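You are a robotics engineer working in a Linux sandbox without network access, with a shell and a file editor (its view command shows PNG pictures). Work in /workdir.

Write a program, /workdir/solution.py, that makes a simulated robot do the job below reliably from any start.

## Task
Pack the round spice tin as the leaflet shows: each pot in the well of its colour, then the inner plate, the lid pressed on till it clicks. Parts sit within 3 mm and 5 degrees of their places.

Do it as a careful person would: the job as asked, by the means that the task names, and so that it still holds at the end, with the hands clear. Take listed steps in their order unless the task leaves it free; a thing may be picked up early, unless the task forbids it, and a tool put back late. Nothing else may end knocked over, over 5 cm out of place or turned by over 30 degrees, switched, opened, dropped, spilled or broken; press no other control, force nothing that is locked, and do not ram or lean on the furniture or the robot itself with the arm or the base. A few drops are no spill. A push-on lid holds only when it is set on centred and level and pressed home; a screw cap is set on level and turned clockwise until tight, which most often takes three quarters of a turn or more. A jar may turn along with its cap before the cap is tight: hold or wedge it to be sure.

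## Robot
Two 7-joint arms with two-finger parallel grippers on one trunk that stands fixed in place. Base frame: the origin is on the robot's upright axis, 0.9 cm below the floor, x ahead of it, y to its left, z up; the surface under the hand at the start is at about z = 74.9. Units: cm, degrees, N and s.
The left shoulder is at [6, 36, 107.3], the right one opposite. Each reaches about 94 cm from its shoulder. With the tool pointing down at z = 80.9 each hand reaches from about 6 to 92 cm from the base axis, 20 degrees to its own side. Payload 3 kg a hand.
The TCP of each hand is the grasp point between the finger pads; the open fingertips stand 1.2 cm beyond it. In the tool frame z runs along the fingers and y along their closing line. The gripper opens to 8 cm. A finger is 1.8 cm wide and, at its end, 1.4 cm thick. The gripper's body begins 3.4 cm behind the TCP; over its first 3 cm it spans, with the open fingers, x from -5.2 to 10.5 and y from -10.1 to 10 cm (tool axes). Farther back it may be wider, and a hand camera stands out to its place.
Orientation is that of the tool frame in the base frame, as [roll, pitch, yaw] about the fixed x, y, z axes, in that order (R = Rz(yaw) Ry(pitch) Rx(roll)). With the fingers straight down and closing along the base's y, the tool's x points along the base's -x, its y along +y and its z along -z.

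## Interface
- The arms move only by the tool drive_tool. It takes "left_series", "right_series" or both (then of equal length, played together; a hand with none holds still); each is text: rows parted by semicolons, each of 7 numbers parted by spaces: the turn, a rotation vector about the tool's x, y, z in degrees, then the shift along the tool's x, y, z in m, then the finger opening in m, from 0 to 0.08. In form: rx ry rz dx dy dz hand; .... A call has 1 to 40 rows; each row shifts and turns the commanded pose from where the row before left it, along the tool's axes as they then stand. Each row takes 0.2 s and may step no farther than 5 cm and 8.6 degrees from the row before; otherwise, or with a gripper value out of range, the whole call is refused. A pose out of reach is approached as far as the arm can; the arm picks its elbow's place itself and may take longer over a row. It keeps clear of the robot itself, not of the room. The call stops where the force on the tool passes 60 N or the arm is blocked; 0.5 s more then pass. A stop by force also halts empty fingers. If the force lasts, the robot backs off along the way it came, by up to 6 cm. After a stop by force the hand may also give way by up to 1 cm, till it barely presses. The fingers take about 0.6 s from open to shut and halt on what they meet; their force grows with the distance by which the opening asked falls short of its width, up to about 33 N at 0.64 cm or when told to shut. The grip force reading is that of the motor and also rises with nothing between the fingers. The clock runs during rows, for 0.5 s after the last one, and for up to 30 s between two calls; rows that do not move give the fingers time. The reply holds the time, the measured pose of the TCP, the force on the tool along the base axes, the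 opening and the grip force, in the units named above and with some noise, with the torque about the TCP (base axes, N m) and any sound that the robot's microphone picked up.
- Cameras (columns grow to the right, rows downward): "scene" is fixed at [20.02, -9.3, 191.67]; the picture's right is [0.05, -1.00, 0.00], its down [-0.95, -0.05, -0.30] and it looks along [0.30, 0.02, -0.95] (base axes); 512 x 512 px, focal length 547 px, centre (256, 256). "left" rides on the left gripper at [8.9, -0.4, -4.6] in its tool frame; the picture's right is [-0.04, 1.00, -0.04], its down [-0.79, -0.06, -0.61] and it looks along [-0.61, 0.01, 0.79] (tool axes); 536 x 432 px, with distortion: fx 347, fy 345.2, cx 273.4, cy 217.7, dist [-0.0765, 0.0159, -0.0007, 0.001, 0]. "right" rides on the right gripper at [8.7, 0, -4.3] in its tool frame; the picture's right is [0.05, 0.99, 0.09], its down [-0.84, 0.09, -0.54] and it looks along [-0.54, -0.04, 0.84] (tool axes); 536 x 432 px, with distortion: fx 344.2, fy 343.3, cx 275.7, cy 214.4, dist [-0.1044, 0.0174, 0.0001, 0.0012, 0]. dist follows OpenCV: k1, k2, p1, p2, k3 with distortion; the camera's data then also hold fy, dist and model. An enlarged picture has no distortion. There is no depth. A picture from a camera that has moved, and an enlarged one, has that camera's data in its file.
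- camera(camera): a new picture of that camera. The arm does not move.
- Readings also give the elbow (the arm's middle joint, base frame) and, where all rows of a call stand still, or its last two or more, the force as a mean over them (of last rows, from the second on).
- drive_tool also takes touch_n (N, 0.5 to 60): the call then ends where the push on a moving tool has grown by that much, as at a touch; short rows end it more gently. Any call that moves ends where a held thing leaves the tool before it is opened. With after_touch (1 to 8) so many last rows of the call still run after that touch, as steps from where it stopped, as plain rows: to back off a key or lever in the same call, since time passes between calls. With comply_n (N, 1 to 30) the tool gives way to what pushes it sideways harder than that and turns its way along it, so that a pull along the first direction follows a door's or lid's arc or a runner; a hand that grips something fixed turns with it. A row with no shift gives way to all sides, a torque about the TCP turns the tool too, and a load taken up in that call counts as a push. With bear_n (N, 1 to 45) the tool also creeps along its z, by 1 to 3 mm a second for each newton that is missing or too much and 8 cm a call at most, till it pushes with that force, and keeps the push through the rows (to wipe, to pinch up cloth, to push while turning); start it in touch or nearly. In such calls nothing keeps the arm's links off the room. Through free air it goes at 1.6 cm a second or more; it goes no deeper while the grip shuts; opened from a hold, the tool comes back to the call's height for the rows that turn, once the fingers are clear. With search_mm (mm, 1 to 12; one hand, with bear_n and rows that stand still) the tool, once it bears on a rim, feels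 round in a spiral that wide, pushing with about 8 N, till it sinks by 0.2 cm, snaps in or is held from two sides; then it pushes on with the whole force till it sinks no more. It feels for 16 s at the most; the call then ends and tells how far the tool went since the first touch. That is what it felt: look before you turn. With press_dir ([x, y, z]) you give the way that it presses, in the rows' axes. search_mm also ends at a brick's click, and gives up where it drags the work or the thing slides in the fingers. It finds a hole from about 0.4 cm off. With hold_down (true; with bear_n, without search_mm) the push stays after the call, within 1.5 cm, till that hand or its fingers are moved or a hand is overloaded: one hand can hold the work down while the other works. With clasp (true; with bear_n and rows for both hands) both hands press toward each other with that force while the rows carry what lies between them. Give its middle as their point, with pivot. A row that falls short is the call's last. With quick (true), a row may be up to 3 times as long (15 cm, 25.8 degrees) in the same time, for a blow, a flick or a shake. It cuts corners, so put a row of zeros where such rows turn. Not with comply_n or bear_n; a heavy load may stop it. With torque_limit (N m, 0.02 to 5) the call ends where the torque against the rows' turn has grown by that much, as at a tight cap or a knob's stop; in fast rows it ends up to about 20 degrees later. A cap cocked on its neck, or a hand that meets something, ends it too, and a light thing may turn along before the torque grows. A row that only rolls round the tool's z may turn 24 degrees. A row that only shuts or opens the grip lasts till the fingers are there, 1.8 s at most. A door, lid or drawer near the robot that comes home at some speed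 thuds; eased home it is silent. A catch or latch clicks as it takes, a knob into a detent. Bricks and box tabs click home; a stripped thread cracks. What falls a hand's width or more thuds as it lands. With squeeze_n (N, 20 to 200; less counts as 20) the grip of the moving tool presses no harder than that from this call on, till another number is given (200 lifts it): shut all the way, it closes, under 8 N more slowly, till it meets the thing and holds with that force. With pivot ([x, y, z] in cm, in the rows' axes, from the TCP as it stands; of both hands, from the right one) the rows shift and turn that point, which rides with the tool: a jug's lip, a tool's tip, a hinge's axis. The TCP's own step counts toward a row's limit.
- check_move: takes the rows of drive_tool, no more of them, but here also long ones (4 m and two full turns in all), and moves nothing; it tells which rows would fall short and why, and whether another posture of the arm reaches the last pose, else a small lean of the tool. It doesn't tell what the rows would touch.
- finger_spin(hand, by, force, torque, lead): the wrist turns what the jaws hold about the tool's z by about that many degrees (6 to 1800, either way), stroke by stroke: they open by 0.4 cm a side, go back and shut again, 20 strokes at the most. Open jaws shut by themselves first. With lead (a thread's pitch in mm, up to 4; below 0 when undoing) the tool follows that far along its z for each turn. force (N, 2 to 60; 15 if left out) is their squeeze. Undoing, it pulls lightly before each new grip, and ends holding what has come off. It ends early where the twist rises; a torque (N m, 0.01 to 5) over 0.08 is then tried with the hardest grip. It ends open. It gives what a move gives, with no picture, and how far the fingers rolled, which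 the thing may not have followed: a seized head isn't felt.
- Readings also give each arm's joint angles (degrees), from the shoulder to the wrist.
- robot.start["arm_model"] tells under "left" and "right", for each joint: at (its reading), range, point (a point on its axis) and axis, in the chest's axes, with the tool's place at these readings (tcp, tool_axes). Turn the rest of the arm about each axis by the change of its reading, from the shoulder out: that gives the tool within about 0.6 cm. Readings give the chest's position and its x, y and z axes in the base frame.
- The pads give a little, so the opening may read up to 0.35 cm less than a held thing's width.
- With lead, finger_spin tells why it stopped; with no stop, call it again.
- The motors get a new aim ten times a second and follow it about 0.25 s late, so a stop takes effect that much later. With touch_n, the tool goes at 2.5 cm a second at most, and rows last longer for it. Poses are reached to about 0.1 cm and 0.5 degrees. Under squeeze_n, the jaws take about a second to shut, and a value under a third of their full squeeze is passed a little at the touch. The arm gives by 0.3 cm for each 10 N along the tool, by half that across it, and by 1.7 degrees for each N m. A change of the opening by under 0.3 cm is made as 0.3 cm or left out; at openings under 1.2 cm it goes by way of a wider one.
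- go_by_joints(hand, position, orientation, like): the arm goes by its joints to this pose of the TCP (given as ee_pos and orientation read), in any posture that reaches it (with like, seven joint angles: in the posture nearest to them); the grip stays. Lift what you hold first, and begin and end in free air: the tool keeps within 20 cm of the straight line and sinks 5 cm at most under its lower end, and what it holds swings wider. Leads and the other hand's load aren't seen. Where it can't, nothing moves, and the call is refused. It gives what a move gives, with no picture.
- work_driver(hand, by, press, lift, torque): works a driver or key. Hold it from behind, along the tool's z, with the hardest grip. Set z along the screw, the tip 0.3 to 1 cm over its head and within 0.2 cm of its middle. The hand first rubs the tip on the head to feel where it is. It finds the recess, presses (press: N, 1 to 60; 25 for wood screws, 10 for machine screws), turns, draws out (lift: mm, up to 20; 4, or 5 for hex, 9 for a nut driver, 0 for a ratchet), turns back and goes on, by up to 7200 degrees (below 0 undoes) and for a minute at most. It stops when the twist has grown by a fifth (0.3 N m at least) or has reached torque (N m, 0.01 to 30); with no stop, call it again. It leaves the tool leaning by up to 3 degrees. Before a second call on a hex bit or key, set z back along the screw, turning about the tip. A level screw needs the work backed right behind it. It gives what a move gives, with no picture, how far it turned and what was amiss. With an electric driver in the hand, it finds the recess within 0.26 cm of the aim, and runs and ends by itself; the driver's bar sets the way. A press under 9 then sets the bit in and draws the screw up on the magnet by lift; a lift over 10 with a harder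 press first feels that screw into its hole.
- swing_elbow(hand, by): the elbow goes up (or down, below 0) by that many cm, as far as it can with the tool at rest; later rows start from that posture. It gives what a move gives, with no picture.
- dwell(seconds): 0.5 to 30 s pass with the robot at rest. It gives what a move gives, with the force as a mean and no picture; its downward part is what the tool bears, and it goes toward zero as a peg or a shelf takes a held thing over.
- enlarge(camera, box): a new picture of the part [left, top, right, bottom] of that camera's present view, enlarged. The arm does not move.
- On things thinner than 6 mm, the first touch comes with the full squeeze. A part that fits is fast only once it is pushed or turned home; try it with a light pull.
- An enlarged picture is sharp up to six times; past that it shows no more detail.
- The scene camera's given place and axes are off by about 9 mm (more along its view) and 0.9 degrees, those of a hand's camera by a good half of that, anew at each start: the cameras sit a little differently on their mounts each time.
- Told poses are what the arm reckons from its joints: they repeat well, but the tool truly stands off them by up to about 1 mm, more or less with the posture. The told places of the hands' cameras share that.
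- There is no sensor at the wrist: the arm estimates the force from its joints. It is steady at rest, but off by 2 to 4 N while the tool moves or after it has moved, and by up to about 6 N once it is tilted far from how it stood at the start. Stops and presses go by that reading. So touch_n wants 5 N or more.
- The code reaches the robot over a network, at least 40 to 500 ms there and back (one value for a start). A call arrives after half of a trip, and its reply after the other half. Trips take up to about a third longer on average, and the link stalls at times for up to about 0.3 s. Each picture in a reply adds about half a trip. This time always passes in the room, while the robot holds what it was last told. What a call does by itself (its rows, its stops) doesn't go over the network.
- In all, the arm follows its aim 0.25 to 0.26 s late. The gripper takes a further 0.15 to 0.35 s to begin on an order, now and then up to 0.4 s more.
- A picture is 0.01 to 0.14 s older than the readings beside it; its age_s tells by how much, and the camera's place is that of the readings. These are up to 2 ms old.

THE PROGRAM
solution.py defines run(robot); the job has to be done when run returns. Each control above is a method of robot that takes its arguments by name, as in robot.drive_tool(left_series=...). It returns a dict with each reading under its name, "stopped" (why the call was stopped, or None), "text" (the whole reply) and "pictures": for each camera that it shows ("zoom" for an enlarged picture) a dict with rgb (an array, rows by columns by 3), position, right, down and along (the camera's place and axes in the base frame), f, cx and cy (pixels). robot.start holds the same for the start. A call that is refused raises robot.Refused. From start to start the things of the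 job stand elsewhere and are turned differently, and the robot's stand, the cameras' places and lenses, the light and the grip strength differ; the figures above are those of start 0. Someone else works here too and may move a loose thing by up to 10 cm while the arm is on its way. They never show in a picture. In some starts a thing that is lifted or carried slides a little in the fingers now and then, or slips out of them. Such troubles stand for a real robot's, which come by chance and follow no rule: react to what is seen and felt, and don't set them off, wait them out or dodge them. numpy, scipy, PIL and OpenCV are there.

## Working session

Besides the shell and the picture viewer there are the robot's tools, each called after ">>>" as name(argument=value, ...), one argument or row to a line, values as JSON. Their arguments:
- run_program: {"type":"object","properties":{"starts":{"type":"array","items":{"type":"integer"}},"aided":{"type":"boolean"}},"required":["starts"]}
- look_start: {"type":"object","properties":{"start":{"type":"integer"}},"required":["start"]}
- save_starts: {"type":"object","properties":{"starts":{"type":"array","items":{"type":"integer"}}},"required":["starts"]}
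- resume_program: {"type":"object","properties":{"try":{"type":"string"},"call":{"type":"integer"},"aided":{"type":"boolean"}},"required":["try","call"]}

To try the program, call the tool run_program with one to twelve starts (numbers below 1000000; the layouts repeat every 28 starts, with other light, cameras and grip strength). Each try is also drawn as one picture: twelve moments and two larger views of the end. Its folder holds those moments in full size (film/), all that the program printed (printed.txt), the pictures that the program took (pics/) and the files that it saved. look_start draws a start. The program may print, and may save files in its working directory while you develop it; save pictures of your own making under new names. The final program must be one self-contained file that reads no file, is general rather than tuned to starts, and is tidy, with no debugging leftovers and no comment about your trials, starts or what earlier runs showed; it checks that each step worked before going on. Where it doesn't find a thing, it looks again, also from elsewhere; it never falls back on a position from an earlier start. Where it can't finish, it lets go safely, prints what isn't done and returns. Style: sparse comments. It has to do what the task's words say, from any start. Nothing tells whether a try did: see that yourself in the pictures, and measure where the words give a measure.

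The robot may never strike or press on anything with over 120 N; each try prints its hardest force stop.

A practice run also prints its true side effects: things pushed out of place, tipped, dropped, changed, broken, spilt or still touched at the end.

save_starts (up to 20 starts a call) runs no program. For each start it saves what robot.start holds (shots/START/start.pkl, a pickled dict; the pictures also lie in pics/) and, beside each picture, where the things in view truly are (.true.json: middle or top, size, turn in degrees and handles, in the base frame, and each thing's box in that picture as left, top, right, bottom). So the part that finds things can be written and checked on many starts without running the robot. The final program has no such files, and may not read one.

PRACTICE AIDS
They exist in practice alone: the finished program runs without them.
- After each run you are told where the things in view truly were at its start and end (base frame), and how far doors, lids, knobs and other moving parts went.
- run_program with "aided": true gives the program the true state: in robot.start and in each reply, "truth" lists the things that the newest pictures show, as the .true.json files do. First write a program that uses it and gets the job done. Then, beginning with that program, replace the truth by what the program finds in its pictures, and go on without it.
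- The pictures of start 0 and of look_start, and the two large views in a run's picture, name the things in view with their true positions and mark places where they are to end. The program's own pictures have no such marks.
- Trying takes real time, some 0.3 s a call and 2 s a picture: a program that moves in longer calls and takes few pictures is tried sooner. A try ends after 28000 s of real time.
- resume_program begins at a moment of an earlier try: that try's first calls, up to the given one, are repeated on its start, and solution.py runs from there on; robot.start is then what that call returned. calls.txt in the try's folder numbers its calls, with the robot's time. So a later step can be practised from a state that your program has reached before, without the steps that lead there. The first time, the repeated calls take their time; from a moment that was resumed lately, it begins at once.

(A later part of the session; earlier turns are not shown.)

```bash
cd /workdir; cat src/e_job.py
```

```text
class Scout:
    """Finds things by moving the hands' cameras about."""

    # x, y (to the hand's own side), height, yaw (outward) and lean of the hand.
    ROUND = ((40, 32, 52, 0, 12), (45, 32, 54, 35, 22), (64, 32, 50, 20, 18),
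             (62, 22, 50, -30, 15), (58, 5, 48, 10, 20), (42, 6, 52, -30, 30))

    def __init__(self, world, planner):
        self.world, self.planner, self.arms = world, planner, planner.arms

    def look_round(self, twist=0):
        views = []
        for arm, (x, y, height, yaw, lean) in itertools.product(self.arms, self.ROUND):
            pos = np.array([x, y * arm.side, self.world.table + height])
            arm.jaws = 8.0
            self.planner.send(arm, Pose(pos, pointing(*np.radians([yaw * arm.side + twist, lean]))))
            views.append(arm.look())
        return views

    def look_at(self, point, offsets, arms=None):
        """A picture of the point from about one of these offsets, as a list that is empty if none can be had."""
        options = [(np.inf,)]
        for arm in arms or self.arms:
            poses, bias = [], []
            for offset, yaw, lean in itertools.product(offsets, span(3, 0.3), (-0.25, 0, 0.25, 0.5)):
                axes = pointing(yaw, lean)
                squint = norm(axes @ arm.gaze + unit(offset))
                if squint < 0.3:
                    wanted = Pose(point + offset - axes @ arm.eye, axes)
                    poses.append(arm.chain.drawn_in(wanted, 1.5))
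                    bias.append(8 * squint + 0.4 * norm(poses[-1].pos - wanted.pos)
                                + 0.02 * norm(wanted.pos - arm.pose.pos))
            cost, k = self.planner.best(arm, poses, bias)
            if cost < 10:
                options.append((cost, arm, poses[k]))
        cost, *choice = min(options, key=lambda option: option[0])
        DEBUG(" look", point, cost)
        if not choice:
            return []
        self.planner.send(*choice)
        return [choice[0].look()]

    def survey(self):
        """Finds the parts and the leaflet, and maps the rest; gives the pots' order."""
        world, views = self.world, []
        for twist in (0, 25, -25):
            views += self.look_round(twist)
            missing = world.find_parts(views)
            leaflet = Ground(views, world.table).find_leaflet(world.things)
            if leaflet and not missing:
                break
        else:
            raise Trouble(f"not found: {', '.join(missing) or 'leaflet'}")
        self.map_room(views, leaflet)
        self.study_tin()
        return self.read_leaflet(leaflet)

    def map_room(self, views, leaflet):
        """Maps the other things, with a closer look at those that stand near a part."""
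        world, visited = self.world, []
        while True:
            room = world.room = Room(Ground(views, world.table), world.things, leaflet)
            near = np.min([part.gap(room.cells + UP) + part.radius / 2 for part in world.things], axis=0) < 17
            spots = [patch.mean(0) for patch in room.patches((room.clutter > 0) & near, 3)]
            spots = [spot for spot in spots if all(norm(spot - old) > 10 for old in visited)]
            if not spots or len(visited) == 4:
                return
            visited.append(spots[0])
            for side in (-1, 1):
                views = views + self.look_at(spots[0] + 8 * UP, [np.array([2, 14 * side, 42])])

    def study_tin(self):
        world, views = self.world, []
        tin = world.parts["tin"]
        for arm, angle in itertools.product(self.arms, (0.9, -0.5, -1.9)):
            gaze = heading(bearing(tin.pos - arm.chain.shoulder) + angle * arm.side)
            views += self.look_at(tin.place(4 * UP), [24 * UP - 12 * gaze], [arm])
        if not any(world.track_tin(view, 11) for view in views[::-1]):
            self.find_tin()
        world.calibrate(views, world.things, (0.4,))
        world.calibrate(views, world.things, (0, 0), keep=True)
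        world.wells = name_wells(views, world.parts["tin"])
        DEBUG("tin", len(views), world.table, world.scale, ERR(world.parts["tin"]))

    def read_leaflet(self, leaflet):
        for aside in (0, 15, -15):
            offset = 28 * UP - 36 * leaflet.back + aside * leaflet.across
            for view in self.look_at(leaflet.place([0.15, 0.7]), [offset]):
                order, sure = leaflet.fitted([view], self.world.things, (4, 2)).order(view, self.world.wells)
                DEBUG("order", order, sure)
                if sure:
                    return order
        raise Trouble("the leaflet can't be read")

    def find_tin(self, holder=None):
        """Looks for the tin, with the other hand if one holds a part over it; gives the view."""
        tin = self.world.parts["tin"]
        arms, held = ([self.planner.other(holder)], holder.held) if holder else (self.arms, None)
        for out, up in ((34, 20), (40, 32), (30, 40)) if holder else ((12, 32), (20, 40), (30, 45)):
            for view in self.look_at(tin.place(TIN.top * UP), out * around(12) + up * UP, arms):
                if self.world.track_tin(view, 0.5, held) or self.world.track_tin(view, 11, held):
                    return view
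        raise Trouble("the tin can't be found")

    def likely_places(self, name):
        """Where the part was last, the tin, and then wherever something unexplained covers the table."""
        world = self.world
        yield world.parts[name].pos
        yield world.parts["tin"].pos
        ground, room = Ground(self.look_round(), world.table), world.room
        covered = (ground.chart.read(ground.bare.astype(np.uint8), room.cells) == 0) & (room.space > 0)
        covered &= np.min([part.gap(room.cells + UP) for part in world.others(name)], axis=0) > 1
        for patch in room.patches(ndimage.binary_opening(covered), 8)[:4]:
            yield patch.mean(0)

    def search(self, name):
        world, best, found = self.world, 1.15, None
        self.find_tin()
        for place in self.likely_places(name):
            point, views = at_height(place, world.table + 4), []
            for offset in 11 * around(3) + (26 if name in COLOURS else 34) * UP:
                views += self.look_at(point, [offset]) or self.look_at(point, [offset + 16 * UP])
            if len(views) > 1:
                search = PoseSearch(views, world.parts[name], world.table, world.others(name))
                merit, part = search.find(place, world.seat(name))
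                DEBUG(" fallen", name, len(views), merit, part.pos, part.tilt, ERR(part))
                merit -= 0.2 * (len(views) < 3)
                if merit > best:
                    best, found = merit, part
            if best > 1.45:
                break
        if not found:
            raise Trouble(f"the {title(name)} can't be found")
        if found.tilt < (8 if name in COLOURS else 2) and abs(found.pos[2] - world.table) < 0.3:
            found = found.moved(at_height(found.place(found.shape.top * UP), world.table), np.zeros(3))
        world.parts[name] = found
        world.lost.remove(name)


# A way to hold a part. An upright grip takes it by the knob, along its axis; twist swings the elbow aside.
Grip = namedtuple("Grip", "pose width opening cost upright twist", defaults=[False, 0.0])


def standing_lean(lean, width):
    """The hand's lean with which a part held so is best put down, and a cost for the tilt that is left."""
    low, high = np.radians([-40 if width < 3 else -22, 55])
    nearest = np.clip(lean, low, high)
    if abs(nearest - lean) < 0.5:
        return nearest, 15 * abs(nearest - lean)
    sideways = lean - np.sign(lean) * np.pi / 2
    nearest = np.clip(sideways, -0.36, 0.8)
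    return nearest, 40 + 30 * abs(nearest - sideways)


def square_grips(part, ahead):
    """Grips that close square to the part's axis: by the knob, and by the body for a pot that has tipped."""
    shape, scale = part.shape, part.scale
    # The fingertips stay off the face, and the palm will stay above the tin's rim.
    gap = max(0.35, (TIN.top - shape.seat - shape.face) * scale - FINGERTIP - PALM + 0.35)
    frame = turn(tilting(part.axis))
    yaws = (bearing(part.axis) if part.tilt > 5 else ahead) + np.radians(np.arange(0, 360, 15))
    for lean in np.radians([0, -8, 8, -15, 15, -25, 25, -33, 35, -40, 45, -48, 55, 70, 80,
                            -90, 90, -100, 105, -110, 120, 135]):
        if shape != POT and not -0.15 < lean < 0.8:
            continue
        drop = FINGERTIP * abs(np.cos(lean)) + 0.9 * abs(np.sin(lean))
        holds = [(shape.face * scale + gap + drop, shape.knob, 0.45, 1.8)] if abs(lean) < 1.6 else []
        if part.tipped:
            holds.append((2.0 * scale, shape.radius, 0.9, 1.2))
        for (level, radius, shallow, play), yaw in itertools.product(holds, yaws):
            axes, width = frame @ pointing(yaw, lean), 2 * radius * scale
            cost = standing_lean(lean, width)[1] + 4 * (1 + axes[2, 2])
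            for short in (0, 1) if axes[2, 2] < -0.55 else ():
                pose = Pose(part.pos + level * part.axis - short * shallow * axes[:, 2], axes)
                yield Grip(pose, width, width + play, cost + 4 * short, radius == shape.knob and lean == 0)


def pinches(pot):
    """Grips across whatever sticks up of a pot that lies in a tight spot."""
    middle = pot.place(POT.top / 2 * UP)
    skin = pot.skin() - middle
    for yaw, lean in itertools.product(np.radians(np.arange(0, 360, 10)), np.radians([-15, 0, 15, 30, 45])):
        axes = pointing(bearing(pot.axis) + yaw, lean)
        points = skin @ axes
        for aside, tip in itertools.product(span(1, 0.5), span(2, 0.4)):
            depth = np.minimum(0.9 - abs(points[:, 0] - aside), tip - points[:, 2])
            if (depth > 0.4).sum() < 10:
                continue
            between = points[depth > 0]
            low, high = between[:, 1].min(), between[:, 1].max()
            width = high - low
            # It holds where the pot doesn't narrow toward the pads' middles, and the pads press on one line.
            taper = width - np.ptp(points[depth > 0.4, 1])
            line = between[between[:, 1] > high - 0.1].mean(0) - between[between[:, 1] < low + 0.1].mean(0)
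            skew = norm(line[::2]) / width
            if 3 < width < 7 and taper < 0.4 and skew < 0.5:
                pose = Pose(middle + axes @ [aside, (low + high) / 2, tip - FINGERTIP], axes)
                yield Grip(pose, width, width + 0.9, 55 + 80 * taper + 40 * skew + 5 * abs(lean) - 3 * tip)


def possible_grips(part, chain):
    grips = [*square_grips(part, bearing(part.pos - chain.shoulder)), *(pinches(part) if part.tipped else ())]
    return [grip for grip in grips if chain.excess(grip.pose) <= 0]


def snags(poses, openings, parts, table):
    """For each pose, the least distance of the open hand from the parts and the table."""
    boxes = [(side, (-0.9, 0.9), sorted([0, side * thick]), reach)
             for side in (-1, 1) for thick, reach in ((1.4, (-1, FINGERTIP)), (2.4, (-PALM, -1.5)))]
    boxes += [(0, (-3.2, 3.2), (-10.1, 10.1), (-10, -PALM)), (0, (-5.2, 11.3), (-3, 3), (-10, -PALM))]
    pos, axes = (np.array(column) for column in zip(*poses))
    parts, gaps = [part for part in parts if part.gap(pos).min() < 14], []
    for side, *box in boxes:
        origins = (pos + side * np.reshape(openings, (-1, 1)) / 2 * axes[..., 1])[:, None]
        corners = origins + lattice(*(np.linspace(*ends, 3) for ends in box)).reshape(-1, 3) @ axes.swapaxes(1, 2)
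        gaps.append(corners[..., 2].min(1) - table)
        for part in parts:
            gaps.append(part.gap(corners, True).min(1))
            for rim in np.array_split(part.rims(), int(part.radius)):
                beyond = abs((rim - origins) @ axes - np.mean(box, axis=1)) - np.ptp(box, axis=1) / 2
                gaps.append(beyond.max(-1).min(1))
    return np.min(gaps, axis=0)


def placing(load, pos, yaw, lean=None):
    """The pose, at this yaw, that sets the load down at pos: upright, unless the hand's lean is given."""
    axes = pointing(yaw, lean_of(load) if lean is None else lean)
    held = Pose(np.zeros(3), axes).carry(load)
    return Pose(pos - at_height(held.pos, held.bottom), axes)


def lean_of(load):
    return np.arctan2(load.axis[0], -load.axis[2])


class Job:
    ATTEMPTS = 16

    def __init__(self, robot):
        self.world, readings = World(), dict(robot.start)
        self.arms = [Arm(robot, name, readings, self.world.cameras[name]) for name in SIDES]
        self.planner = Planner(self.world, self.arms)
        self.scout = Scout(self.world, self.planner)
        self.failed_grips = []

    def pack(self):
        order = self.scout.survey() + ["plate", "lid"]
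        attempts = dict.fromkeys(order, 0)
        while name := next((name for name in order if name not in self.world.packed), None):
            attempts[name] += 1
            if attempts[name] > self.ATTEMPTS:
                raise Trouble(f"the {title(name)} won't go in")
            try:
                for lost in sorted(self.world.lost):
                    self.free_hands()
                    self.scout.search(lost)
                self.advance(name)
            except Trouble as trouble:
                print(f"{title(name)}: {trouble}; looking again")
                DEBUG("TROUBLE", name, trouble)
                self.world.lost.add(name)

    def advance(self, name):
        """Takes the part to its seat, or to where the next grip can."""
        world = self.world
        if name != "lid" and world.is_seated(world.parts[name]):
            world.pack(name)
            return
        arm, grip, direct = self.choose_grip(world.parts[name])
        if direct and name not in COLOURS:
            self.check_contents(arm, name)
            if world.lost:
                return
        self.pick(arm, name, grip)
        if direct:
            self.insert(arm)
        else:
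            self.set_down(arm)

    def seat_pose(self, arm, load):
        """The cost and the pose with which this arm would seat a part that it holds so."""
        seat, tin = self.world.seat(load.name), self.world.parts["tin"]
        yaws = bearing(seat.pos - tin.pos) + np.radians(np.arange(0, 360, 15))
        poses = [placing(load, seat.pos, yaw) for yaw in yaws]
        # Beside the tin's wall the fingers have to open along it.
        across = abs(np.sin(yaws - yaws[0])) * (norm((seat.pos - tin.pos)[:2]) > 1)
        cost, k = self.planner.best(arm, poses, np.where(across > 0.75, 30, across), close=True)
        return cost + 3 * max(arm.chain.excess(poses[k]) + 2, 0), poses[k]

    def seat_poses(self, part):
        load = part.moved((part.shape.face * part.scale + FINGERTIP + 0.4) * UP, [0, np.pi, 0])
        return {arm: self.seat_pose(arm, load) for arm in self.arms}

    def grip_costs(self, arm, part, grips):
        """Costs for grips that are awkward, snag, leave the part out of sight or are like those that failed."""
        others, poses = self.world.others(part.name), [grip.pose for grip in grips]
        pos, axes = (np.array(column) for column in zip(*poses))
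        gaps = snags(poses, [grip.opening for grip in grips], [part, *others], self.world.table)
        costs = 300 * np.maximum(0.2 - gaps, 0) + [grip.cost for grip in grips] + 0.01 * norm(pos - arm.pose.pos)
        costs += np.maximum(arm.chain.excess(Pose(pos, axes)) + 1.5, 0)
        for other in others:
            costs += 8 * other.hides(pos + axes @ (arm.eye - 3 * UP), part.place(part.shape.top / 2 * UP))
        for old in self.failed_grips:
            costs += 60 * np.maximum(1 - norm(norm(axes - old.axes)), 0) * (norm(pos - old.pos) < 2)
        return costs

    def choose_grip(self, part):
        """The arm, its grip, and whether it can seat the part with that grip."""
        seating, options = {arm: cost for arm, (cost, _) in self.seat_poses(part).items()}, []
        relay = min(seating.values()) + 12
        for arm in self.arms:
            grips = possible_grips(part, arm.chain)
            if not grips:
                continue
            direct = [grip.upright and seating[arm] <= relay for grip in grips]
            bias = self.grip_costs(arm, part, grips) + np.where(direct, seating[arm], relay)
            bias[bias > bias.min() + 200] = np.inf
            for twist in (0.0, 0.45, -0.45):
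                cost, k = self.planner.best(arm, [grip.pose for grip in grips], bias + 25 * abs(twist), True, twist)
                options.append((cost, arm, grips[k]._replace(twist=twist), direct[k]))
                if cost < bias.min() + 15:
                    break
        cost, *choice = min(options, key=lambda option: option[0], default=[np.inf])
        if cost > 450:
            raise Trouble("no hand can get at it")
        DEBUG("grasp", part.name, cost, choice[0].name, np.degrees(choice[0].chain.yaw(choice[1].pose)), choice[1].pose.axes[:, 2], part.axis @ choice[1].pose.axes, choice[1].width, choice[1].cost, choice[1].twist, choice[2])
        return choice

    def check_contents(self, arm, name):
        """Before they are covered: measures the tin from where this hand will work, and checks the pots."""
        world = self.world
        self.planner.send(arm, arm.chain.drawn_in(self.seat_poses(world.parts[name])[arm][1].shifted(12 * UP)))
        view = arm.look()
        tin, cover = world.parts["tin"], world.parts[name]
        if not world.track_tin(view, 0.8):
            self.scout.find_tin()
        elif name == "plate" and norm((cover.pos - tin.pos)[:2]) > tin.radius + cover.radius:
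            world.lost |= {pot for pot in COLOURS if not world.shows_seated(view, pot)}
            world.packed -= world.lost

    def pick(self, arm, name, grip):
        world, first = self.world, self.world.parts[name]

        def aim(back):
            return grip.pose.shifted(world.parts[name].pos - first.pos - back * grip.pose.axes[:, 2])

        arm.jaws, arm.clicked = grip.opening, False
        self.failed_grips.append(grip.pose)
        back = 5 + first.radius
        while world.parts["tin"].gap(aim(back).pos) < 4:
            back += 1
        self.planner.send(arm, arm.chain.drawn_in(aim(back), 0))
        if grip.twist:
            arm.take_posture(arm.pose, arm.chain.twisted(arm.joints[None], grip.twist)[0][0])
        world.track(arm.look(), name, 1.0)
        if world.parts["tin"].gap(aim(0).pos) > 8:
            arm.go(aim(1.4 + grip.width))
        elif arm.feel(aim(1.4 + grip.width), 0.5):
            raise Trouble("the hand met something")
        world.track(arm.look(), name, 0.5)
        if arm.feel(aim(0), 0.35):
            if norm(arm.pose.pos - aim(0).pos) > 0.6:
                raise Trouble("the hand met something")
            arm.go(arm.pose.shifted(0.15 * UP))
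        arm.set_jaws(0.0)
        if not 0.65 * grip.width < arm.reading("opening") < grip.width + 0.3:
            raise Trouble("the fingers missed it")
        arm.load = load = arm.pose.inverse().carry(world.parts[name])
        if abs(load.axis[1]) < 0.1:
            arm.load = load.moved(load.pos * [1, 0, 1], [0, np.pi - lean_of(load), 0])
        self.lift_out(arm)
        self.failed_grips.pop()

    def lift_out(self, arm):
        """Lifts the load off what it stands on, and out of the tin clear of its ledge."""
        held, tin = arm.held, self.world.parts["tin"]
        off = at_height(held.place(held.shape.top / 2 * UP) - tin.pos, 0)
        if norm(off) > tin.radius:
            arm.go(arm.pose.shifted(2.5 * UP), 0.8)
            return
        rise = max(tin.place(TIN.top * UP)[2] + 1.8 - held.bottom, 1.0)
        overlap = norm((held.rims() - tin.pos)[:, :2]).max() - (LEDGE_RADIUS - 0.3) * tin.scale
        inward = -unit(off) * max(overlap, 0) * (held.shape == POT)
        start = arm.pose
        arm.drive(spaced([start, start.shifted(inward + min(rise, 1.6) * UP), start.shifted(inward + rise * UP)], 0.5),
                  touch_n=12)

    @staticmethod
    def measure_load(arm, view, knocked):
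        """Measures how far the part has slid in the fingers, and after a knock how it has turned."""
        axes, swings = arm.pose.axes, np.radians(span(14, 1)) if knocked else [0]
        trials = [match(view, trial.moved(trial.pos - 0.3 * UP), 0.1 * knocked, rise=0.7)
                  for trial in (arm.held.swung(angle * axes[:, 1]) for angle in swings)]
        guess = max(trials, key=lambda trial: trial[1])[0]
        held, share = refine([view], guess, [0.03 * knocked, 0.05, 0.2, 0, 0.02 * knocked, 0], frame=axes)
        DEBUG(" load", share, arm.load.pos, arm.pose.inverse().carry(held).pos, held.tilt, ERR(held))
        if share > 0.4:
            arm.load = arm.pose.inverse().carry(held)

    def sight(self, arm, knocked):
        """Measures the load against the tin under it. A plate or lid hides both from its own hand's camera."""
        world, tin = self.world, self.world.parts["tin"]
        if arm.load.shape == POT:
            view = arm.look()
            self.measure_load(arm, view, knocked)
            if world.track_tin(view, 0.8, arm.held):
                return
        view = self.scout.find_tin(arm)
        offset = world.parts["tin"].pos - tin.pos
        if norm(offset) > (2 if knocked else 0.6):
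            raise Trouble("the tin has been moved")
        if not knocked:
            # So small an offset lies between the two arms' reckonings, and holds for the load too.
            arm.load = arm.load.moved(arm.load.pos + offset @ arm.pose.axes)
        if arm.load.shape != POT:
            self.measure_load(arm, view, knocked)

    @staticmethod
    def lower(arm, goal, contact):
        """Lowers the load to its goal, slowly from the height of contact on."""
        if arm.feel(goal.shifted((contact + 0.6) * UP), 0.45):
            return
        if norm((arm.pose.pos - goal.pos)[:2]) > 0.04 and arm.feel(goal.shifted((contact + 0.4) * UP), 0.1):
            return
        arm.feel(goal.shifted(-1.2 * UP), 0.14)

    def release(self, arm, rise):
        """Lets go, and draws the fingers back along their own line."""
        self.world.parts[arm.load.name] = arm.held
        arm.drive([arm.pose.shifted(0.1 * UP)])
        arm.load = None
        arm.set_jaws(min(arm.reading("opening") + 1.0, 8.0))
        arm.go(arm.pose.shifted(-rise * arm.pose.axes[:, 2]), 1.5)

    def insert(self, arm):
        world, name, shape = self.world, arm.load.name, arm.load.shape
        hover = ((TIN.top - shape.seat) * world.scale + 1.8) * UP
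        contact = ((WELL_TOP if shape == POT else TIN.top) - shape.seat) * world.scale
        self.planner.travel(arm, self.seat_pose(arm, arm.load)[1].shifted(hover))
        nudge = np.zeros(3)
        for attempt in range(4):
            self.sight(arm, attempt > 0)
            # An edge that caught has tipped the part toward where there is room.
            if attempt and arm.held.tilt > 2:
                nudge += 0.12 * unit(at_height(arm.held.axis, 0))
            elif attempt:
                nudge += 0.12 * attempt * (-1) ** attempt * arm.pose.axes[:, 1]
            goal = placing(arm.load, world.seat(name).pos + nudge, arm.chain.yaw(arm.pose))
            DEBUG(BUMP(goal, attempt))
            arm.go(goal.shifted(hover - 0.8 * UP), 0.5)
            self.lower(arm, goal, contact)
            DEBUG(" left", arm.pose.pos[2] - goal.pos[2])
            if arm.pose.pos[2] > goal.pos[2] + 0.5:
                arm.drive([arm.pose] * 5, bear_n=8, search_mm=3)
                DEBUG(" searched", arm.pose.pos - goal.pos)
            if arm.pose.pos[2] < goal.pos[2] + 0.5 and (shape != LID or self.press(arm)) or arm.clicked:
                break
            arm.go(Pose(goal.pos + hover, arm.pose.axes), 0.5)
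        else:
            raise Trouble("it doesn't go down")
        if shape == LID:
            world.pack(name)
        self.release(arm, 10 if shape == POT else 14)
        view = arm.look()
        if shape != LID:
            world.track_tin(view, 0.8)
        if not world.shows_seated(view, name):
            raise Trouble("it doesn't sit right")
        world.pack(name)

    @staticmethod
    def press(arm):
        """Presses harder step by step until the lid clicks, then takes the load off; True if it clicked."""
        for _ in range(16):
            force = arm.reading("force")
            if arm.clicked or force[2] > 48:
                break
            # Giving way sideways keeps the push upright.
            arm.drive(spaced([arm.pose, arm.pose.shifted(at_height(0.008 * force, -0.25 if force[2] < 40 else -0.12))],
                             0.1))
        for _ in range(4):
            force = arm.reading("force")
            if force[2] > 5:
                arm.drive(spaced([arm.pose, arm.pose.shifted([0.005, 0.005, 0.04] * force)], 0.2))
        return arm.clicked

    def righting_cost(self, pot):
        """A cost for how hard it would be to stand the pot up from where it lies."""
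        costs = [60.0]
        for arm in self.arms:
            grips = [grip for grip in square_grips(pot, 0.0) if grip.cost < (30 if pot.tilt < 115 else 50)]
            if grips:
                bias = self.grip_costs(arm, pot, grips) - [grip.cost for grip in grips]
                bias[bias > min(costs)] = np.inf
                costs.append(self.planner.best(arm, [grip.pose for grip in grips], bias, True)[0])
        return min(costs)

    def choose_spot(self, arm):
        """The pose that puts the load on a free spot within reach of the arm that is to seat it."""
        world, part, width = self.world, arm.held, arm.reading("opening")
        lean = standing_lean(lean_of(arm.load), width)[0] if abs(arm.load.axis[1]) < 0.6 else 0.0
        tipped = Pose(part.pos, pointing(0.0, lean)).carry(arm.load).tipped
        seating = self.seat_poses(part)
        finisher = min(seating, key=lambda other: seating[other][0])
        spots, others = world.room.cells[::2, ::2].reshape(-1, 3), world.others(part.name)
        space = np.min([world.room.space[::2, ::2].ravel()] + [p.gap(spots + UP) for p in others], axis=0) - part.radius
        costs = 0.06 * norm(spots - part.pos) + 0.04 * norm(spots - world.seat(part.name).pos)
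        costs += np.maximum(7 + 5 * tipped - space, 0) + 0.5 * np.maximum(15 - world.room.gap(spots + 8 * UP), 0)
        for chain in (arm.chain, finisher.chain):
            costs += np.maximum(abs(norm((spots - chain.shoulder)[:, :2]) - 60) - 14, 0)
        costs[(space < 1.5) | (finisher.chain.excess(Pose(spots + 3 * UP, pointing(0.0))) > -1.5)] = np.inf
        chosen, turns = np.argsort(costs)[:120:4], span(3, 0.5)
        poses = [placing(arm.load, spot, yaw, lean) for spot in spots[chosen] for yaw in turns]
        bias = np.repeat(costs[chosen], len(turns)) + 20 * np.maximum(1.5 - snags(poses, width + 1, others, -np.inf), 0)
        costs = self.planner.costs(arm, poses, bias, close=True)
        if costs.min() == np.inf:
            raise Trouble("there is no free spot to put it on")
        best, pose = np.inf, None
        for k in np.argsort(costs)[:60]:
            if costs[k] < best - 3:
                cost = costs[k] + (self.righting_cost(poses[k].carry(arm.load)) if tipped else 0)
                best, pose = min((best, pose), (cost, poses[k]), key=lambda option: option[0])
        DEBUG(" relay", best, pose.pos, np.degrees(lean), pose.carry(arm.load).tilt)
        return pose

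    def set_down(self, arm):
        world, name, pose = self.world, arm.load.name, self.choose_spot(arm)
        upright = pose.carry(arm.load).tilt < 5
        self.planner.travel(arm, pose.shifted(2.5 * UP))
        self.lower(arm, pose, 0.4 if upright else 1.2)
        self.release(arm, 7)
        if upright:
            world.parts[name] = world.parts[name].moved(at_height(world.parts[name].pos, world.table), np.zeros(3))
        else:
            world.lost.add(name)

    def free_hands(self):
        """Puts down what is still held and brings the hands up."""
        for arm in self.arms:
            if arm.holding:
                with contextlib.suppress(Trouble):
                    self.lift_out(arm)
                    self.set_down(arm)
            if arm.holding:
                with contextlib.suppress(Trouble):
                    arm.feel(arm.pose.shifted((self.world.table - 0.5 - arm.held.bottom) * UP), 0.25)
            if arm.load:
                self.world.parts[arm.load.name] = arm.held
                arm.load = None
            if arm.jaws == 0:
                arm.set_jaws(min(arm.reading("opening") + 1.5, 8.0))
            if arm.pose.pos[2] < self.world.table + 16:
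                top = arm.chain.drawn_in(Pose(at_height(arm.pose.pos, self.world.table + 16), arm.pose.axes))
                arm.drive(spaced([arm.pose, top], 2.0))

    def withdraw(self):
        self.free_hands()
        for arm in sorted(self.arms, key=lambda arm: -arm.pose.pos[2]):
            self.planner.park(arm)


def title(name):
    return f"{name} pot" if name in COLOURS else name


def run(robot):
    job = Job(robot)
    for step in (job.pack, job.withdraw):
        try:
            step()
        except (Trouble, robot.Refused) as trouble:
            print(f"Stopped: {trouble}.")
    undone = [title(name) for name in (*COLOURS, "plate", "lid") if name not in job.world.packed]
    print(f"Not packed: {', '.join(undone)}." if undone else "The tin is packed and its lid has clicked.")
```

```bash
cd /workdir; cat src/d_motion.py
```

```text
class Pose(namedtuple("Pose", "pos axes")):
    """The TCP's place and the tool's axes, as columns."""

    def shifted(self, by):
        return Pose(self.pos + by, self.axes)

    def carry(self, part):
        """From the tool's frame to the base frame."""
        return part.moved(self.pos + self.axes @ part.pos, turn_vector(self.axes @ turn(part.spin)))

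    def inverse(self):
        return Pose(-self.pos @ self.axes, self.axes.T)


def pointing(yaw, lean=0.0):
    """Fingers down, the camera looking toward yaw; a positive lean lowers its gaze."""
    return turn(yaw * UP) @ np.diag([-1.0, 1.0, -1.0]) @ turn([0, lean, 0])


def turning(start, end, shares, swing=0.0):
    """The axes on the way from start to end; swing is the part of the turn that goes about the vertical."""
    rest = turn_vector(turn(-swing * UP) @ end @ start.T)
    shares = np.asarray(shares)[:, None]
    return (Rotation.from_rotvec(shares * swing * UP) * Rotation.from_rotvec(shares * rest)).as_matrix() @ start


def spaced(poses, step):
    """Evenly spaced poses along a chain of poses, none farther from the last than a row may go."""
    places = np.array([pose.pos for pose in poses])
    turns = Rotation.from_matrix([pose.axes for pose in poses])
    lengths = np.maximum(norm(np.diff(places, axis=0)) / step, (turns[1:] * turns[:-1].inv()).magnitude() / 0.14)
    marks = np.r_[0, np.cumsum(lengths + 1e-6)]
    stops = np.linspace(0, marks[-1], int(marks[-1]) + 2)[1:]
    places = np.transpose([np.interp(stops, marks, column) for column in places.T])
    return [Pose(*pose) for pose in zip(places, Slerp(marks, turns)(stops).as_matrix())]


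class Chain:
    """An arm's kinematics, for many postures at once."""

    # Balls: x, y, z in the tool's frame, and radius.
    WRIST = np.array([[0, 0, -21, 5.5], [0, 0, -12, 5], [0, -6, -13, 3.5], [0, 6, -13, 3.5]])
    HAND = np.array([[0, y, -6.6, 3.3] for y in (-7, -3.5, 0, 3.5, 7)] + [[8.5, y, -6.2, 2.8] for y in (-2, 2)]
                    + [[0, y, -0.6, 1.8] for y in (-3, 3)] + [[-3, 0, -5.6, 2.2]])
    # Balls: distance from the wrist, offset toward the robot's middle, and radius.
    FOREARM = np.array([[35, 0, 7], [26, 0, 6], [18, 3, 5], [9, 6, 4.5], [0, 7, 5], [0, 0, 5.5]])
    # Balls: offset along the hinge, and radius.
    ELBOW = np.array([[-4.5, 8.5], [4.5, 8.5]])
    # The share of the hand's shift that each ball of the elbow and forearm takes part in.
    YIELD = np.r_[0.45, 0.45, 1 - FOREARM[:, 0] / 65]
    LEAST_BEND = np.radians(37)

    def __init__(self, start, name):
        model, chest, axes = start["arm_model"][name], start["chest position"], np.array(start["chest axes"])
        self.side, self.zero = SIDES[name], np.radians(model["at"])
        self.low, self.high = np.radians(np.array(model["range"]) + [5, -5]).T
        self.points, self.hinges = chest + model["point"] @ axes, unit(model["axis"] @ axes)
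        self.tool = Pose(chest + model["tcp"] @ axes, (model["tool_axes"] @ axes).T)
        self.shoulder = self.points[0]
        wrist = (self.points[5] - self.tool.pos) @ self.tool.axes
        self.wrist_back, self.wrist_aside = -wrist[2], norm(wrist[:2])
        bent = np.where(np.arange(7) == 3, self.LEAST_BEND, self.zero)
        self.length = norm(self.frames(bent[None])[1][0, 5] - self.shoulder)
        self.mid_roll = np.sign(self.hinges[6, 2]) * (self.low[6] + self.high[6]) / 2

    def frames(self, joints):
        axes, shift = np.tile(np.eye(3), (len(joints), 1, 1)), 0
        points, hinges = [], []
        for angle, point, hinge in zip((joints - self.zero).T, self.points, self.hinges):
            points.append(axes @ point + shift)
            hinges.append(axes @ hinge)
            axes = axes @ Rotation.from_rotvec(angle[:, None] * hinge).as_matrix()
            shift = points[-1] - axes @ point
        return Pose(axes @ self.tool.pos + shift, axes @ self.tool.axes), np.stack(points, 1), np.stack(hinges, 1)

    def excess(self, pose):
        """By how much the pose, or each of an array of poses, lies beyond the arm's reach."""
        inward = ((self.shoulder - pose.pos)[..., None, :] @ pose.axes)[..., 0, :] + [0, 0, self.wrist_back]
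        return np.hypot(norm(inward[..., :2]) - self.wrist_aside, inward[..., 2]) - self.length

    def drawn_in(self, pose, spare=1.0):
        for _ in range(2):
            inward = unit((self.shoulder - pose.pos) * [1, 1, 0])
            pose = pose.shifted(np.maximum(self.excess(pose) + spare, 0)[..., None] * inward)
        return pose

    def yaw(self, pose):
        """The hand's yaw, counted so that it changes smoothly over the wrist's range."""
        middle = bearing(pose.pos - self.shoulder) + self.mid_roll
        return middle + wrap(bearing(pose.axes[:, 1]) - np.pi / 2 - middle)

    def sweep(self, start, end, shares):
        return turning(start.axes, end.axes, shares, self.yaw(end) - self.yaw(start))

    def follow(self, joints, paths, locked=()):
        """The joints along each of an array of paths, and how far the arm falls behind at each step."""
        joints, trail, misses = np.broadcast_to(joints, (len(paths.pos), 7)), [], []
        for pos, axes in zip(paths.pos.swapaxes(0, 1), paths.axes.swapaxes(0, 1)):
            for _ in range(3):
                tool, points, hinges = self.frames(joints)
                skew = turn_vector(axes @ tool.axes.swapaxes(1, 2))
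                error = np.hstack([pos - tool.pos, 30 * skew])
                rates = np.dstack([np.cross(hinges, tool.pos[:, None] - points), 30 * hinges])
                rates[:, locked] = 0
                change = rates @ np.linalg.solve(rates.swapaxes(1, 2) @ rates + np.eye(6), error[..., None])
                joints = np.clip(joints + change[..., 0], self.low, self.high)
            trail.append(joints)
            misses.append(norm(error))
        return np.stack(trail, 1), np.stack(misses, 1)

    def twisted(self, joints, twist):
        """These postures with the upper arm turned to the given angle and the hand at rest, and their misses."""
        tool = self.frames(joints)[0]
        for angles in np.linspace(joints[:, 2], twist, 7)[1:]:
            joints = np.c_[joints[:, :2], angles, joints[:, 3:]]
            trails, misses = self.follow(joints, Pose(tool.pos[:, None], tool.axes[:, None]), locked=[2])
            joints = trails[:, 0]
        return joints, misses[:, 0]

    def strain(self, joints):
        """A cost for postures near the joints' ends, and for a straight or twisted wrist."""
        slack = np.minimum(joints - self.low, self.high - joints)[..., 2:].min(-1)
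        return (80 * np.maximum(0.45 - slack, 0) ** 2 + 30 * np.maximum(0.4 - joints[..., 5], 0)
                + 6 * np.maximum(abs(joints[..., 4]) - 0.9, 0))

    def balls(self, joints, load=None):
        """Middles and radii of balls round the elbow, forearm, wrist, hand and load, in that order."""
        tool, points, hinges = self.frames(joints)
        riding = np.vstack([self.WRIST, self.HAND])
        if load is not None:
            size = max(load.shape.top / 2, 0.6)
            ring = load.place((load.shape.radius - 0.7 * size) * around(6 if load.shape == POT else 20) + size * UP)
            riding = np.vstack([riding, np.c_[ring, np.full(len(ring), size * load.scale)]])
        wrist, elbow = points[:, 5], points[:, 3]
        back = hinges[:, 4] * np.sign(((elbow - wrist) * hinges[:, 4]).sum(1))[:, None]
        forearm = wrist[:, None] + self.FOREARM[:, :2] @ np.stack([back, -self.side * hinges[:, 5]], 1)
        housing = elbow[:, None] + self.ELBOW[:, :1] * hinges[:, None, 3]
        middles = tool.pos[:, None] + riding[:, :3] @ tool.axes.swapaxes(1, 2)
        return np.hstack([housing, forearm, middles]), np.r_[self.ELBOW[:, 1], self.FOREARM[:, 2], riding[:, 3]]


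class Arm:
    """One arm's readings and moves. load is the held part, in the tool's frame."""

    def __init__(self, robot, name, readings, camera):
        self.robot, self.name, self.readings, self.camera = robot, name, readings, camera
        self.chain, self.side = Chain(robot.start, name), SIDES[name]
        self.jaws, self.load, self.clicked = 8.0, None, False
        view, tool = self.look(), self.pose
        self.eye, self.gaze = (view.eye - tool.pos) @ tool.axes, view.told_axes[2] @ tool.axes

    def reading(self, what):
        return np.array(self.readings[f"{self.name}_{what}"], float)

    @property
    def pose(self):
        return Pose(self.reading("ee_pos"), Rotation.from_euler("xyz", self.reading("orientation"), True).as_matrix())

    @property
    def joints(self):
        return np.radians(self.reading("joint angles"))

    @property
    def held(self):
        return self.pose.carry(self.load)

    @property
    def holding(self):
        return self.load is not None and self.reading("opening") > 0.6

    def look(self):
        self.readings.update(self.robot.camera(camera=self.name))
        return View(self.readings["pictures"][self.name], self.camera, (*self.pose, self.reading("opening")))

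    def drive(self, path, **options):
        """Goes through these poses, a row each; gives the reason if it was stopped."""
        rows = [" ".join(f"{value:.6f}" for value in (*np.degrees(turn_vector(last.axes.T @ pose.axes)),
                                                      *(pose.pos - last.pos) @ last.axes / 100, self.jaws / 100))
                for last, pose in zip([self.pose] + path, path)]
        for k in range(0, len(rows), 40):
            options[f"{self.name}_series"] = "; ".join(rows[k:k + 40])
            reply = self.robot.drive_tool(**options)
            self.readings.update(reply)
            DEBUG("  drive", self.name, len(rows), self.pose.pos, self.pose.pos - path[-1].pos, self.reading("force"), self.reading("opening"), reply["stopped"], HEARD(reply))
            self.clicked |= bool(re.search("heard:.*(snap|click)", reply["text"]))
            if self.load and not self.holding:
                raise Trouble("it slipped out of the fingers")
            if reply["stopped"]:
                return reply["stopped"]
        return None

    def move(self, path):
        """Goes along a path that should be free, and comes to rest."""
        stop = self.drive(path + path[-1:])
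        if stop or norm(self.pose.pos - path[-1].pos) > 1.5:
            raise Trouble(f"the {self.name} arm stopped short")

    def go(self, pose, step=2.0):
        self.move(spaced([self.pose, self.chain.drawn_in(pose, -0.1)], step))

    def feel(self, pose, step):
        """Goes toward the pose; True if it touched something on the way."""
        return bool(self.drive(spaced([self.pose, pose], step), touch_n=6))

    def set_jaws(self, opening):
        self.jaws = opening
        self.drive([self.pose] * 3)

    def take_posture(self, pose, joints):
        """Goes to the pose in the posture nearest to these joint angles."""
        angles = Rotation.from_matrix(pose.axes).as_euler("xyz", True)
        try:
            self.readings.update(self.robot.go_by_joints(hand=self.name, position=pose.pos.tolist(),
                                                         orientation=angles.tolist(), like=np.degrees(joints).tolist()))
        except self.robot.Refused as refusal:
            raise Trouble(f"the {self.name} arm can't change its posture") from refusal
        DEBUG("  posture", self.name, self.reading("joint angles"), self.readings["stopped"])


class Planner:
    """Picks poses and ways that keep the arms in reach and off the things on the table."""

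    SHARES = np.linspace(0, 1, 28)

    def __init__(self, world, arms):
        self.world, self.arms = world, arms
        self.rests = {arm: Pose(np.array([45, 34 * arm.side, world.table + 54]), pointing(0.0)) for arm in arms}
        self.resting = {arm: self.postures(arm, [self.rests[arm]])[0][0] for arm in arms}

    def other(self, arm):
        return next(other for other in self.arms if other is not arm)

    def postures(self, arm, poses, twist=0.0):
        """The joints at each pose, after a twist of the upper arm there, and whether the arm gets there."""
        start = arm.pose
        paths = Pose(np.array([start.pos + self.SHARES[:, None] * (pose.pos - start.pos) for pose in poses]),
                     np.array([arm.chain.sweep(start, pose, self.SHARES) for pose in poses]))
        trails, misses = arm.chain.follow(arm.joints, arm.chain.drawn_in(paths, 1 - self.SHARES ** 4))
        joints, short = arm.chain.twisted(trails[:, -1], twist) if twist else (trails[:, -1], misses[:, -1])
        return joints, (short < 0.5) & (misses.max(1) < 3)

    def crowding(self, arm, middles, radii, other_joints, close=False):
        """How far the arm's balls cut into the margins round things; close lets the hand near the parts."""
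        world = self.world
        cuts = 4 - (world.room.gap(middles) if world.room else middles[..., 2] - world.table - Ground.TALLEST)
        low = middles[..., 2] - radii < world.table + 14
        if close:
            low[..., len(Chain.YIELD) + len(Chain.WRIST):] = False
        points = middles[low]
        gaps = [part.gap(points) for part in world.others(arm.load and arm.load.name)]
        cuts[low] = np.maximum(cuts[low], 1.2 - np.min(gaps, axis=0, initial=99))
        others, sizes = self.other(arm).chain.balls(other_joints[None], self.other(arm).load)
        near = ((middles > others[0].min(0) - 16) & (middles < others[0].max(0) + 16)).all(-1)
        cuts[near] = np.maximum(cuts[near], 5 - (cdist(middles[near], others[0]) - sizes).min(1))
        cuts = np.maximum(cuts + radii, 0)
        return (cuts ** 2 * np.clip(cuts - 1, 1, 3)).sum(-1)

    def costs(self, arm, poses, bias=0.0, close=False, twist=0.0):
        """The bias plus the cost of standing at each of these poses, which is infinite out of reach."""
        chain, other, costs = arm.chain, self.other(arm), np.zeros(len(poses)) + bias
        costs[[chain.excess(pose) > 0 for pose in poses]] = np.inf
        near = np.flatnonzero(costs < np.inf)
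        if len(near):
            joints, reached = self.postures(arm, [poses[k] for k in near], twist)
            crowding = self.crowding(arm, *chain.balls(joints, arm.load),
                                     other.joints if other.load else self.resting[other], close)
            effort = chain.strain(joints) + 0.2 * abs(joints - arm.joints)[:, 6]
            costs[near] += np.where(reached, crowding + effort, np.inf)
        return costs

    def best(self, *args, **options):
        """The least of those costs, and the number of its pose."""
        costs = np.append(self.costs(*args, **options), np.inf)
        return costs.min(), costs.argmin()

    def curves(self, start, goal):
        """Ways from start to goal: the straight one, and others that swing out or come in from a side."""
        aside = np.cross(UP, unit(at_height(goal - start, 0)))
        t = self.SHARES[:, None]
        return np.array([start + t * (goal - start) + 3 * t * (1 - t) * ((1 - t) * out * aside + t * entry)
                         for out in (0, -28, 28) for entry in (0 * UP, *16 * around(4), *40 * around(8))])

    def route(self, arm, goal):
        """The cheapest clear path; a load is kept low, over the table and off other things."""
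        chain, world, start = arm.chain, self.world, arm.pose
        curves, axes = self.curves(start.pos, goal.pos), chain.sweep(start, goal, self.SHARES)
        spare = np.minimum(1.5, 8 * np.minimum(self.SHARES, 1 - self.SHARES)) - 0.1
        paths = chain.drawn_in(Pose(curves, np.broadcast_to(axes, curves.shape + (3,))), spare)
        trails, misses = chain.follow(arm.joints, paths)
        balls, radii = chain.balls(trails.reshape(-1, 7), arm.load)

        # Stations: curve, step along it, level.
        ends = start.pos[2], goal.pos[2]
        levels = min(ends) + np.array([2, 4, 6, 8, 11, 14, 18, 22, 26, 31, 36])
        levels = np.unique(np.r_[ends, levels[levels < world.table + 52]])
        places = curves[:, :, None] * [1, 1, 0] + levels[:, None] * UP
        stations = chain.drawn_in(Pose(places, axes[:, None]), spare[:, None]).pos
        follows = np.r_[Chain.YIELD, np.ones(len(radii) - len(Chain.YIELD))][:, None]
        middles = balls.reshape(*curves.shape[:2], 1, -1, 3) + follows * (stations - paths.pos[:, :, None])[..., None, :]
        tolls = 5 * self.crowding(arm, middles, radii, self.other(arm).joints) + 0.1 * norm(stations - places)
        rates = np.broadcast_to(0.03 - 0.0002 * (levels - world.table), tolls.shape)
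        if arm.load:
            below = curves + axes @ arm.load.pos
            risky = world.room.chart.read(world.room.space, below) < arm.load.radius + 2
            for part in world.others(arm.load.name):
                risky |= norm((below - part.pos)[..., :2]) < part.radius + arm.load.radius + 1
            rates = 0.03 + 0.008 * (levels - levels[0]) + 0.4 * risky[..., None]

        first, last = np.searchsorted(levels, ends)
        totals, choices = cheapest_levels(tolls, rates, norm(np.diff(curves[..., :2], axis=1)), levels, first)
        totals = totals[:, last] + (20 * np.maximum(misses - 0.5, 0) + 0.5 * chain.strain(trails))[:, 1:].sum(1)
        best = totals.argmin()
        marks = []
        for step in reversed(range(len(self.SHARES))):
            marks += [(step, last), (step, choices[step][best, last])]
            last = marks[-1][1]
        DEBUG(" route", arm.name, best, totals[best], max(tolls[best][m] for m in marks) / 5, levels[max(m[1] for m in marks)] - world.table)
        path = [start]
        for level, run in itertools.groupby(reversed(marks), key=lambda mark: mark[1]):
            leg = [Pose(stations[best, step, level], axes[step]) for step, _ in run]
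            for piece in ([path[-1], leg[0]], leg):
                if norm(piece[-1].pos - piece[0].pos) > 0.2 or len(piece) > 2:
                    path += spaced([path[-1], *piece[1:]], 3.5 if arm.load else 4.5) + piece[-1:]
        return path[1:]

    def travel(self, arm, goal):
        arm.move(self.route(arm, goal))

    def park(self, arm):
        rest, pose = self.rests[arm], arm.pose
        # Drawn back by rows, a twisted arm would swing its elbow out sideways.
        if abs(arm.joints[2]) > 0.25:
            level, shares = self.world.table + Ground.TALLEST + 7, np.linspace(0, 1, 8)
            if pose.pos[2] < level - 1:
                highs = [arm.chain.drawn_in(Pose(at_height(pose.pos + share * (rest.pos - pose.pos), level),
                                                 pointing(arm.chain.yaw(pose))), 2) for share in shares]
                self.travel(arm, highs[self.costs(arm, highs, 10 * shares).argmin()])
            with contextlib.suppress(Trouble):
                arm.take_posture(rest, self.resting[arm] * [0, 1, 0, 1, 0, 1, 0])
        if norm(arm.pose.pos - rest.pos) > 3:
            self.travel(arm, rest)

    def send(self, arm, goal):
        """Brings an empty hand to the goal, with the other arm out of the way unless that holds a part."""
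        if not self.other(arm).load:
            self.park(self.other(arm))
        if abs(arm.joints[2]) > 0.55:
            self.park(arm)
        self.travel(arm, goal)


def cheapest_levels(tolls, rates, strides, levels, first):
    """Along each curve, the least cost of ending on each level, and at each step the level to come from.

    tolls are paid at each station passed, and rates for each cm.
    """
    totals, choices = np.where(np.arange(len(levels)) == first, 0, np.inf), []
    for step in range(tolls.shape[1]):
        toll, rate = tolls[:, step], rates[:, step]
        climb = np.cumsum(toll + rate * np.diff(levels, prepend=levels[0]), axis=1) - toll / 2
        change = abs(climb[:, :, None] - climb[:, None]) + (toll[:, :, None] + toll[:, None]) / 2
        options = totals[..., None] + change + 0.1 * (1 - np.eye(len(levels)))
        choices.append(options.argmin(1))
        totals = options.min(1) + (rate * strides[:, step, None] if step < strides.shape[1] else 0)
    return totals, choices
```

```bash
cd /workdir; cat tmp/replay.py tmp/a1.py tmp/ed.py; cat tmp/lg; ls tmp | tr '\n' ' '; cat build.py
```

```text
import sys,glob,pickle,os
os.environ['OMP_NUM_THREADS']='1';os.environ['OPENBLAS_NUM_THREADS']='1'
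sys.path[:0]=['/workdir/tmp']
from grid import grid
class End(BaseException):pass
class Fake:
    class Refused(Exception):pass
    def __init__(s,run,upto):
        s.start,s.rec=pickle.load(open(f'/workdir/runs/{run}/rec.pkl','rb'));s.k=0;s.upto=min(upto,len(s.rec))
    def __getattr__(s,n):
        def call(**kw):
            if s.k>=s.upto:raise End
            m,k,r=s.rec[s.k];s.k+=1
            if m!=n:print('DIVERGED at',s.k,m,n);raise End
            return r
        return call
def replay(run,upto=10**6,current=False):
    g={'__name__':'sol'}
    src=''.join(open(f).read() for f in sorted(glob.glob('/workdir/src/*.py')))+open('/workdir/tmp/devtail.py').read() if current else open(f'/workdir/runs/{run}/solution.py').read()
    open('/tmp/sol.py','w').write(src);exec(compile(src,'/tmp/sol.py','exec'),g);g['np'].set_printoptions(precision=2,suppress=True,linewidth=170)
    f=Fake(run,upto);job=g['Job'](g['_Proxy'](f))
    try:job.pack()
    except End:pass
    except g['Trouble'] as e:g['exc']=e;print('Trouble',e)
    g['job']=job;g['rec']=f.rec
    return g
def draw(view,parts,others=(),k=1,text=''):
    import cv2,numpy as np
    im=cv2.resize(view.rgb.clip(0,255).astype(np.uint8)[...,::-1],None,fx=k,fy=k,interpolation=cv2.INTER_CUBIC)
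    for p,c in zip(parts,[(0,255,0),(0,0,255),(255,255,0),(255,0,255)]*5):
        l=p.outline(view,others)[0]
        if len(l):
            for u in view.project(p.place(l)):cv2.circle(im,tuple(int(v) for v in (u+.5)*k),1 if k>1.2 else 0,c,-1)
    cv2.putText(im,text,(5,im.shape[0]-8),0,.6,(255,255,255),2);return im
from replay import *
g=replay('015_start28',78);job=g['job'];W=job.world
for a in job.arms:a.robot=None;a.readings.pop('pictures',0)
W.sightings=[]
import lib
def conv(o,seen={}):
    if id(o) in seen:return seen[id(o)]
    n=type(o).__name__
    if isinstance(o,tuple) and hasattr(lib,n):return getattr(lib,n)(*[conv(x) for x in o])
    if isinstance(o,dict):return {conv(k):conv(v) for k,v in o.items()}
    if isinstance(o,list):return [conv(x) for x in o]
    if type(o).__module__=='sol':
        r=seen[id(o)]=object.__new__(getattr(lib,n));r.__dict__.update(conv(o.__dict__));return r
    return o
pickle.dump(conv(job),open('job28.pkl','wb'))
def ed(f,*pairs):
    p='/workdir/src/'+f;s=open(p).read()
    for a,b in zip(pairs[::2],pairs[1::2]):
        assert s.count(a)==1,(s.count(a),a)
        s=s.replace(a,b)
    open(p,'w').write(s)
def between(f,a,b,new):
    p='/workdir/src/'+f;s=open(p).read()
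    assert s.count(a)==1,(s.count(a),a)
    i=s.index(a);j=s.index(b,i+1) if b else len(s)
    open(p,'w').write(s[:i]+new+s[j:])
#!/bin/bash
# lg run from to [grep -v pattern]
awk -v a=$2 -v b=$3 '($1+0>=a && $1+0<=b)' /workdir/runs/$1/log.txt | grep -Ev "${4:-route}" | sed 's/; the commanded pose[^[]*//; s/stopped in //; s/the force on the tool changed by as much as was asked/TOUCH/; s/  drive left/L/; s/  drive right/R/; s/ (left hand)//; s/ (right hand)//' | cut -c1-180
a.py a1.py a2.py cal0.pkl cfg.py dall devtail.py dry.py dry.txt dry_009_start0.png dry_009_start0.txt dry_010_start1.png dry_010_start1.txt dry_010_start10.png dry_010_start10.txt dry_010_start11.png dry_010_start11.txt dry_010_start12.png dry_010_start12.txt dry_010_start2.png dry_010_start2.txt dry_010_start3.png dry_010_start3.txt dry_010_start4.png dry_010_start4.txt dry_010_start5.png dry_010_start5.txt dry_010_start6.png dry_010_start6.txt dry_010_start7.png dry_010_start7.txt dry_010_start8.png dry_010_start8.txt dry_010_start9.png dry_010_start9.txt dry_012_start1.png dry_012_start1.txt dry_012_start10.png dry_012_start10.txt dry_012_start12.png dry_012_start12.txt dry_012_start2.png dry_012_start2.txt dry_012_start6.png dry_012_start6.txt dry_012_start9.png dry_012_start9.txt dry_013_start15.png dry_013_start15.txt dry_013_start17.png dry_013_start17.txt e1.py e2.py e3.py e4.py e5.py e6.py e7.py e8.py e9.py ed.py el.py f1.py f2.py f3.py f4.py f5.py f6.py f_014_start22.pkl f_014_start23.pkl f_014_start24.pkl f_014_start25.pkl fallen.bak fc.py fc_013_start11.pkl fc_013_start13.pkl fc_013_start14.pkl fc_013_start16.pkl fc_013_start17.pkl fc_013_start4.pkl fc_014_start20.pkl fc_014_start21.pkl fc_014_start22.pkl fc_014_start23.pkl fc_014_start24.pkl fc_014_start25.pkl fc_014_start26.pkl fc_014_start27.pkl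 fc_015_start20.pkl fc_015_start21.pkl fc_015_start22.pkl fc_015_start23.pkl fc_015_start24.pkl fc_015_start25.pkl fc_015_start28.pkl fc_015_start30.pkl fc_015_start32.pkl fc_015_start33.pkl final_016.py fl.py g.png grid.py hi inj.py j.py job28.pkl kin.py lg lib.py m0.png m18.png m27.png m9.png maps.py meas.py mem.py mkw.py mont.py moved.py ortho0.py polar.py r1.py r2.py r3.py replay.py slides.py st.py t1.py t2.py t3.py t4.py v0.py ver.py w_012_start2.pkl w_013_start11.pkl w_013_start13.pkl w_013_start14.pkl w_013_start16.pkl w_013_start17.pkl w_013_start4.pkl w_014_start20.pkl w_014_start21.pkl w_014_start22.pkl w_014_start23.pkl w_014_start24.pkl w_014_start25.pkl w_014_start26.pkl w_014_start27.pkl w_015_start20.pkl w_015_start21.pkl w_015_start22.pkl w_015_start23.pkl w_015_start24.pkl w_015_start25.pkl w_015_start28.pkl w_015_start30.pkl w_015_start32.pkl w_015_start33.pkl x1.py import glob,sys,re
s=''.join(open(f).read() for f in sorted(glob.glob('/workdir/src/*.py')))
if 'final' in sys.argv:
    s=''.join(l for l in s.splitlines(True) if not l.lstrip().startswith('DEBUG('))
else:
    s+=open('/workdir/tmp/devtail.py').read()
    for a in sys.argv[1:]:s+=open(a).read()
compile(s,'solution.py','exec');open('/workdir/solution.py','w').write(s);print(len(s.splitlines()),'lines')
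```

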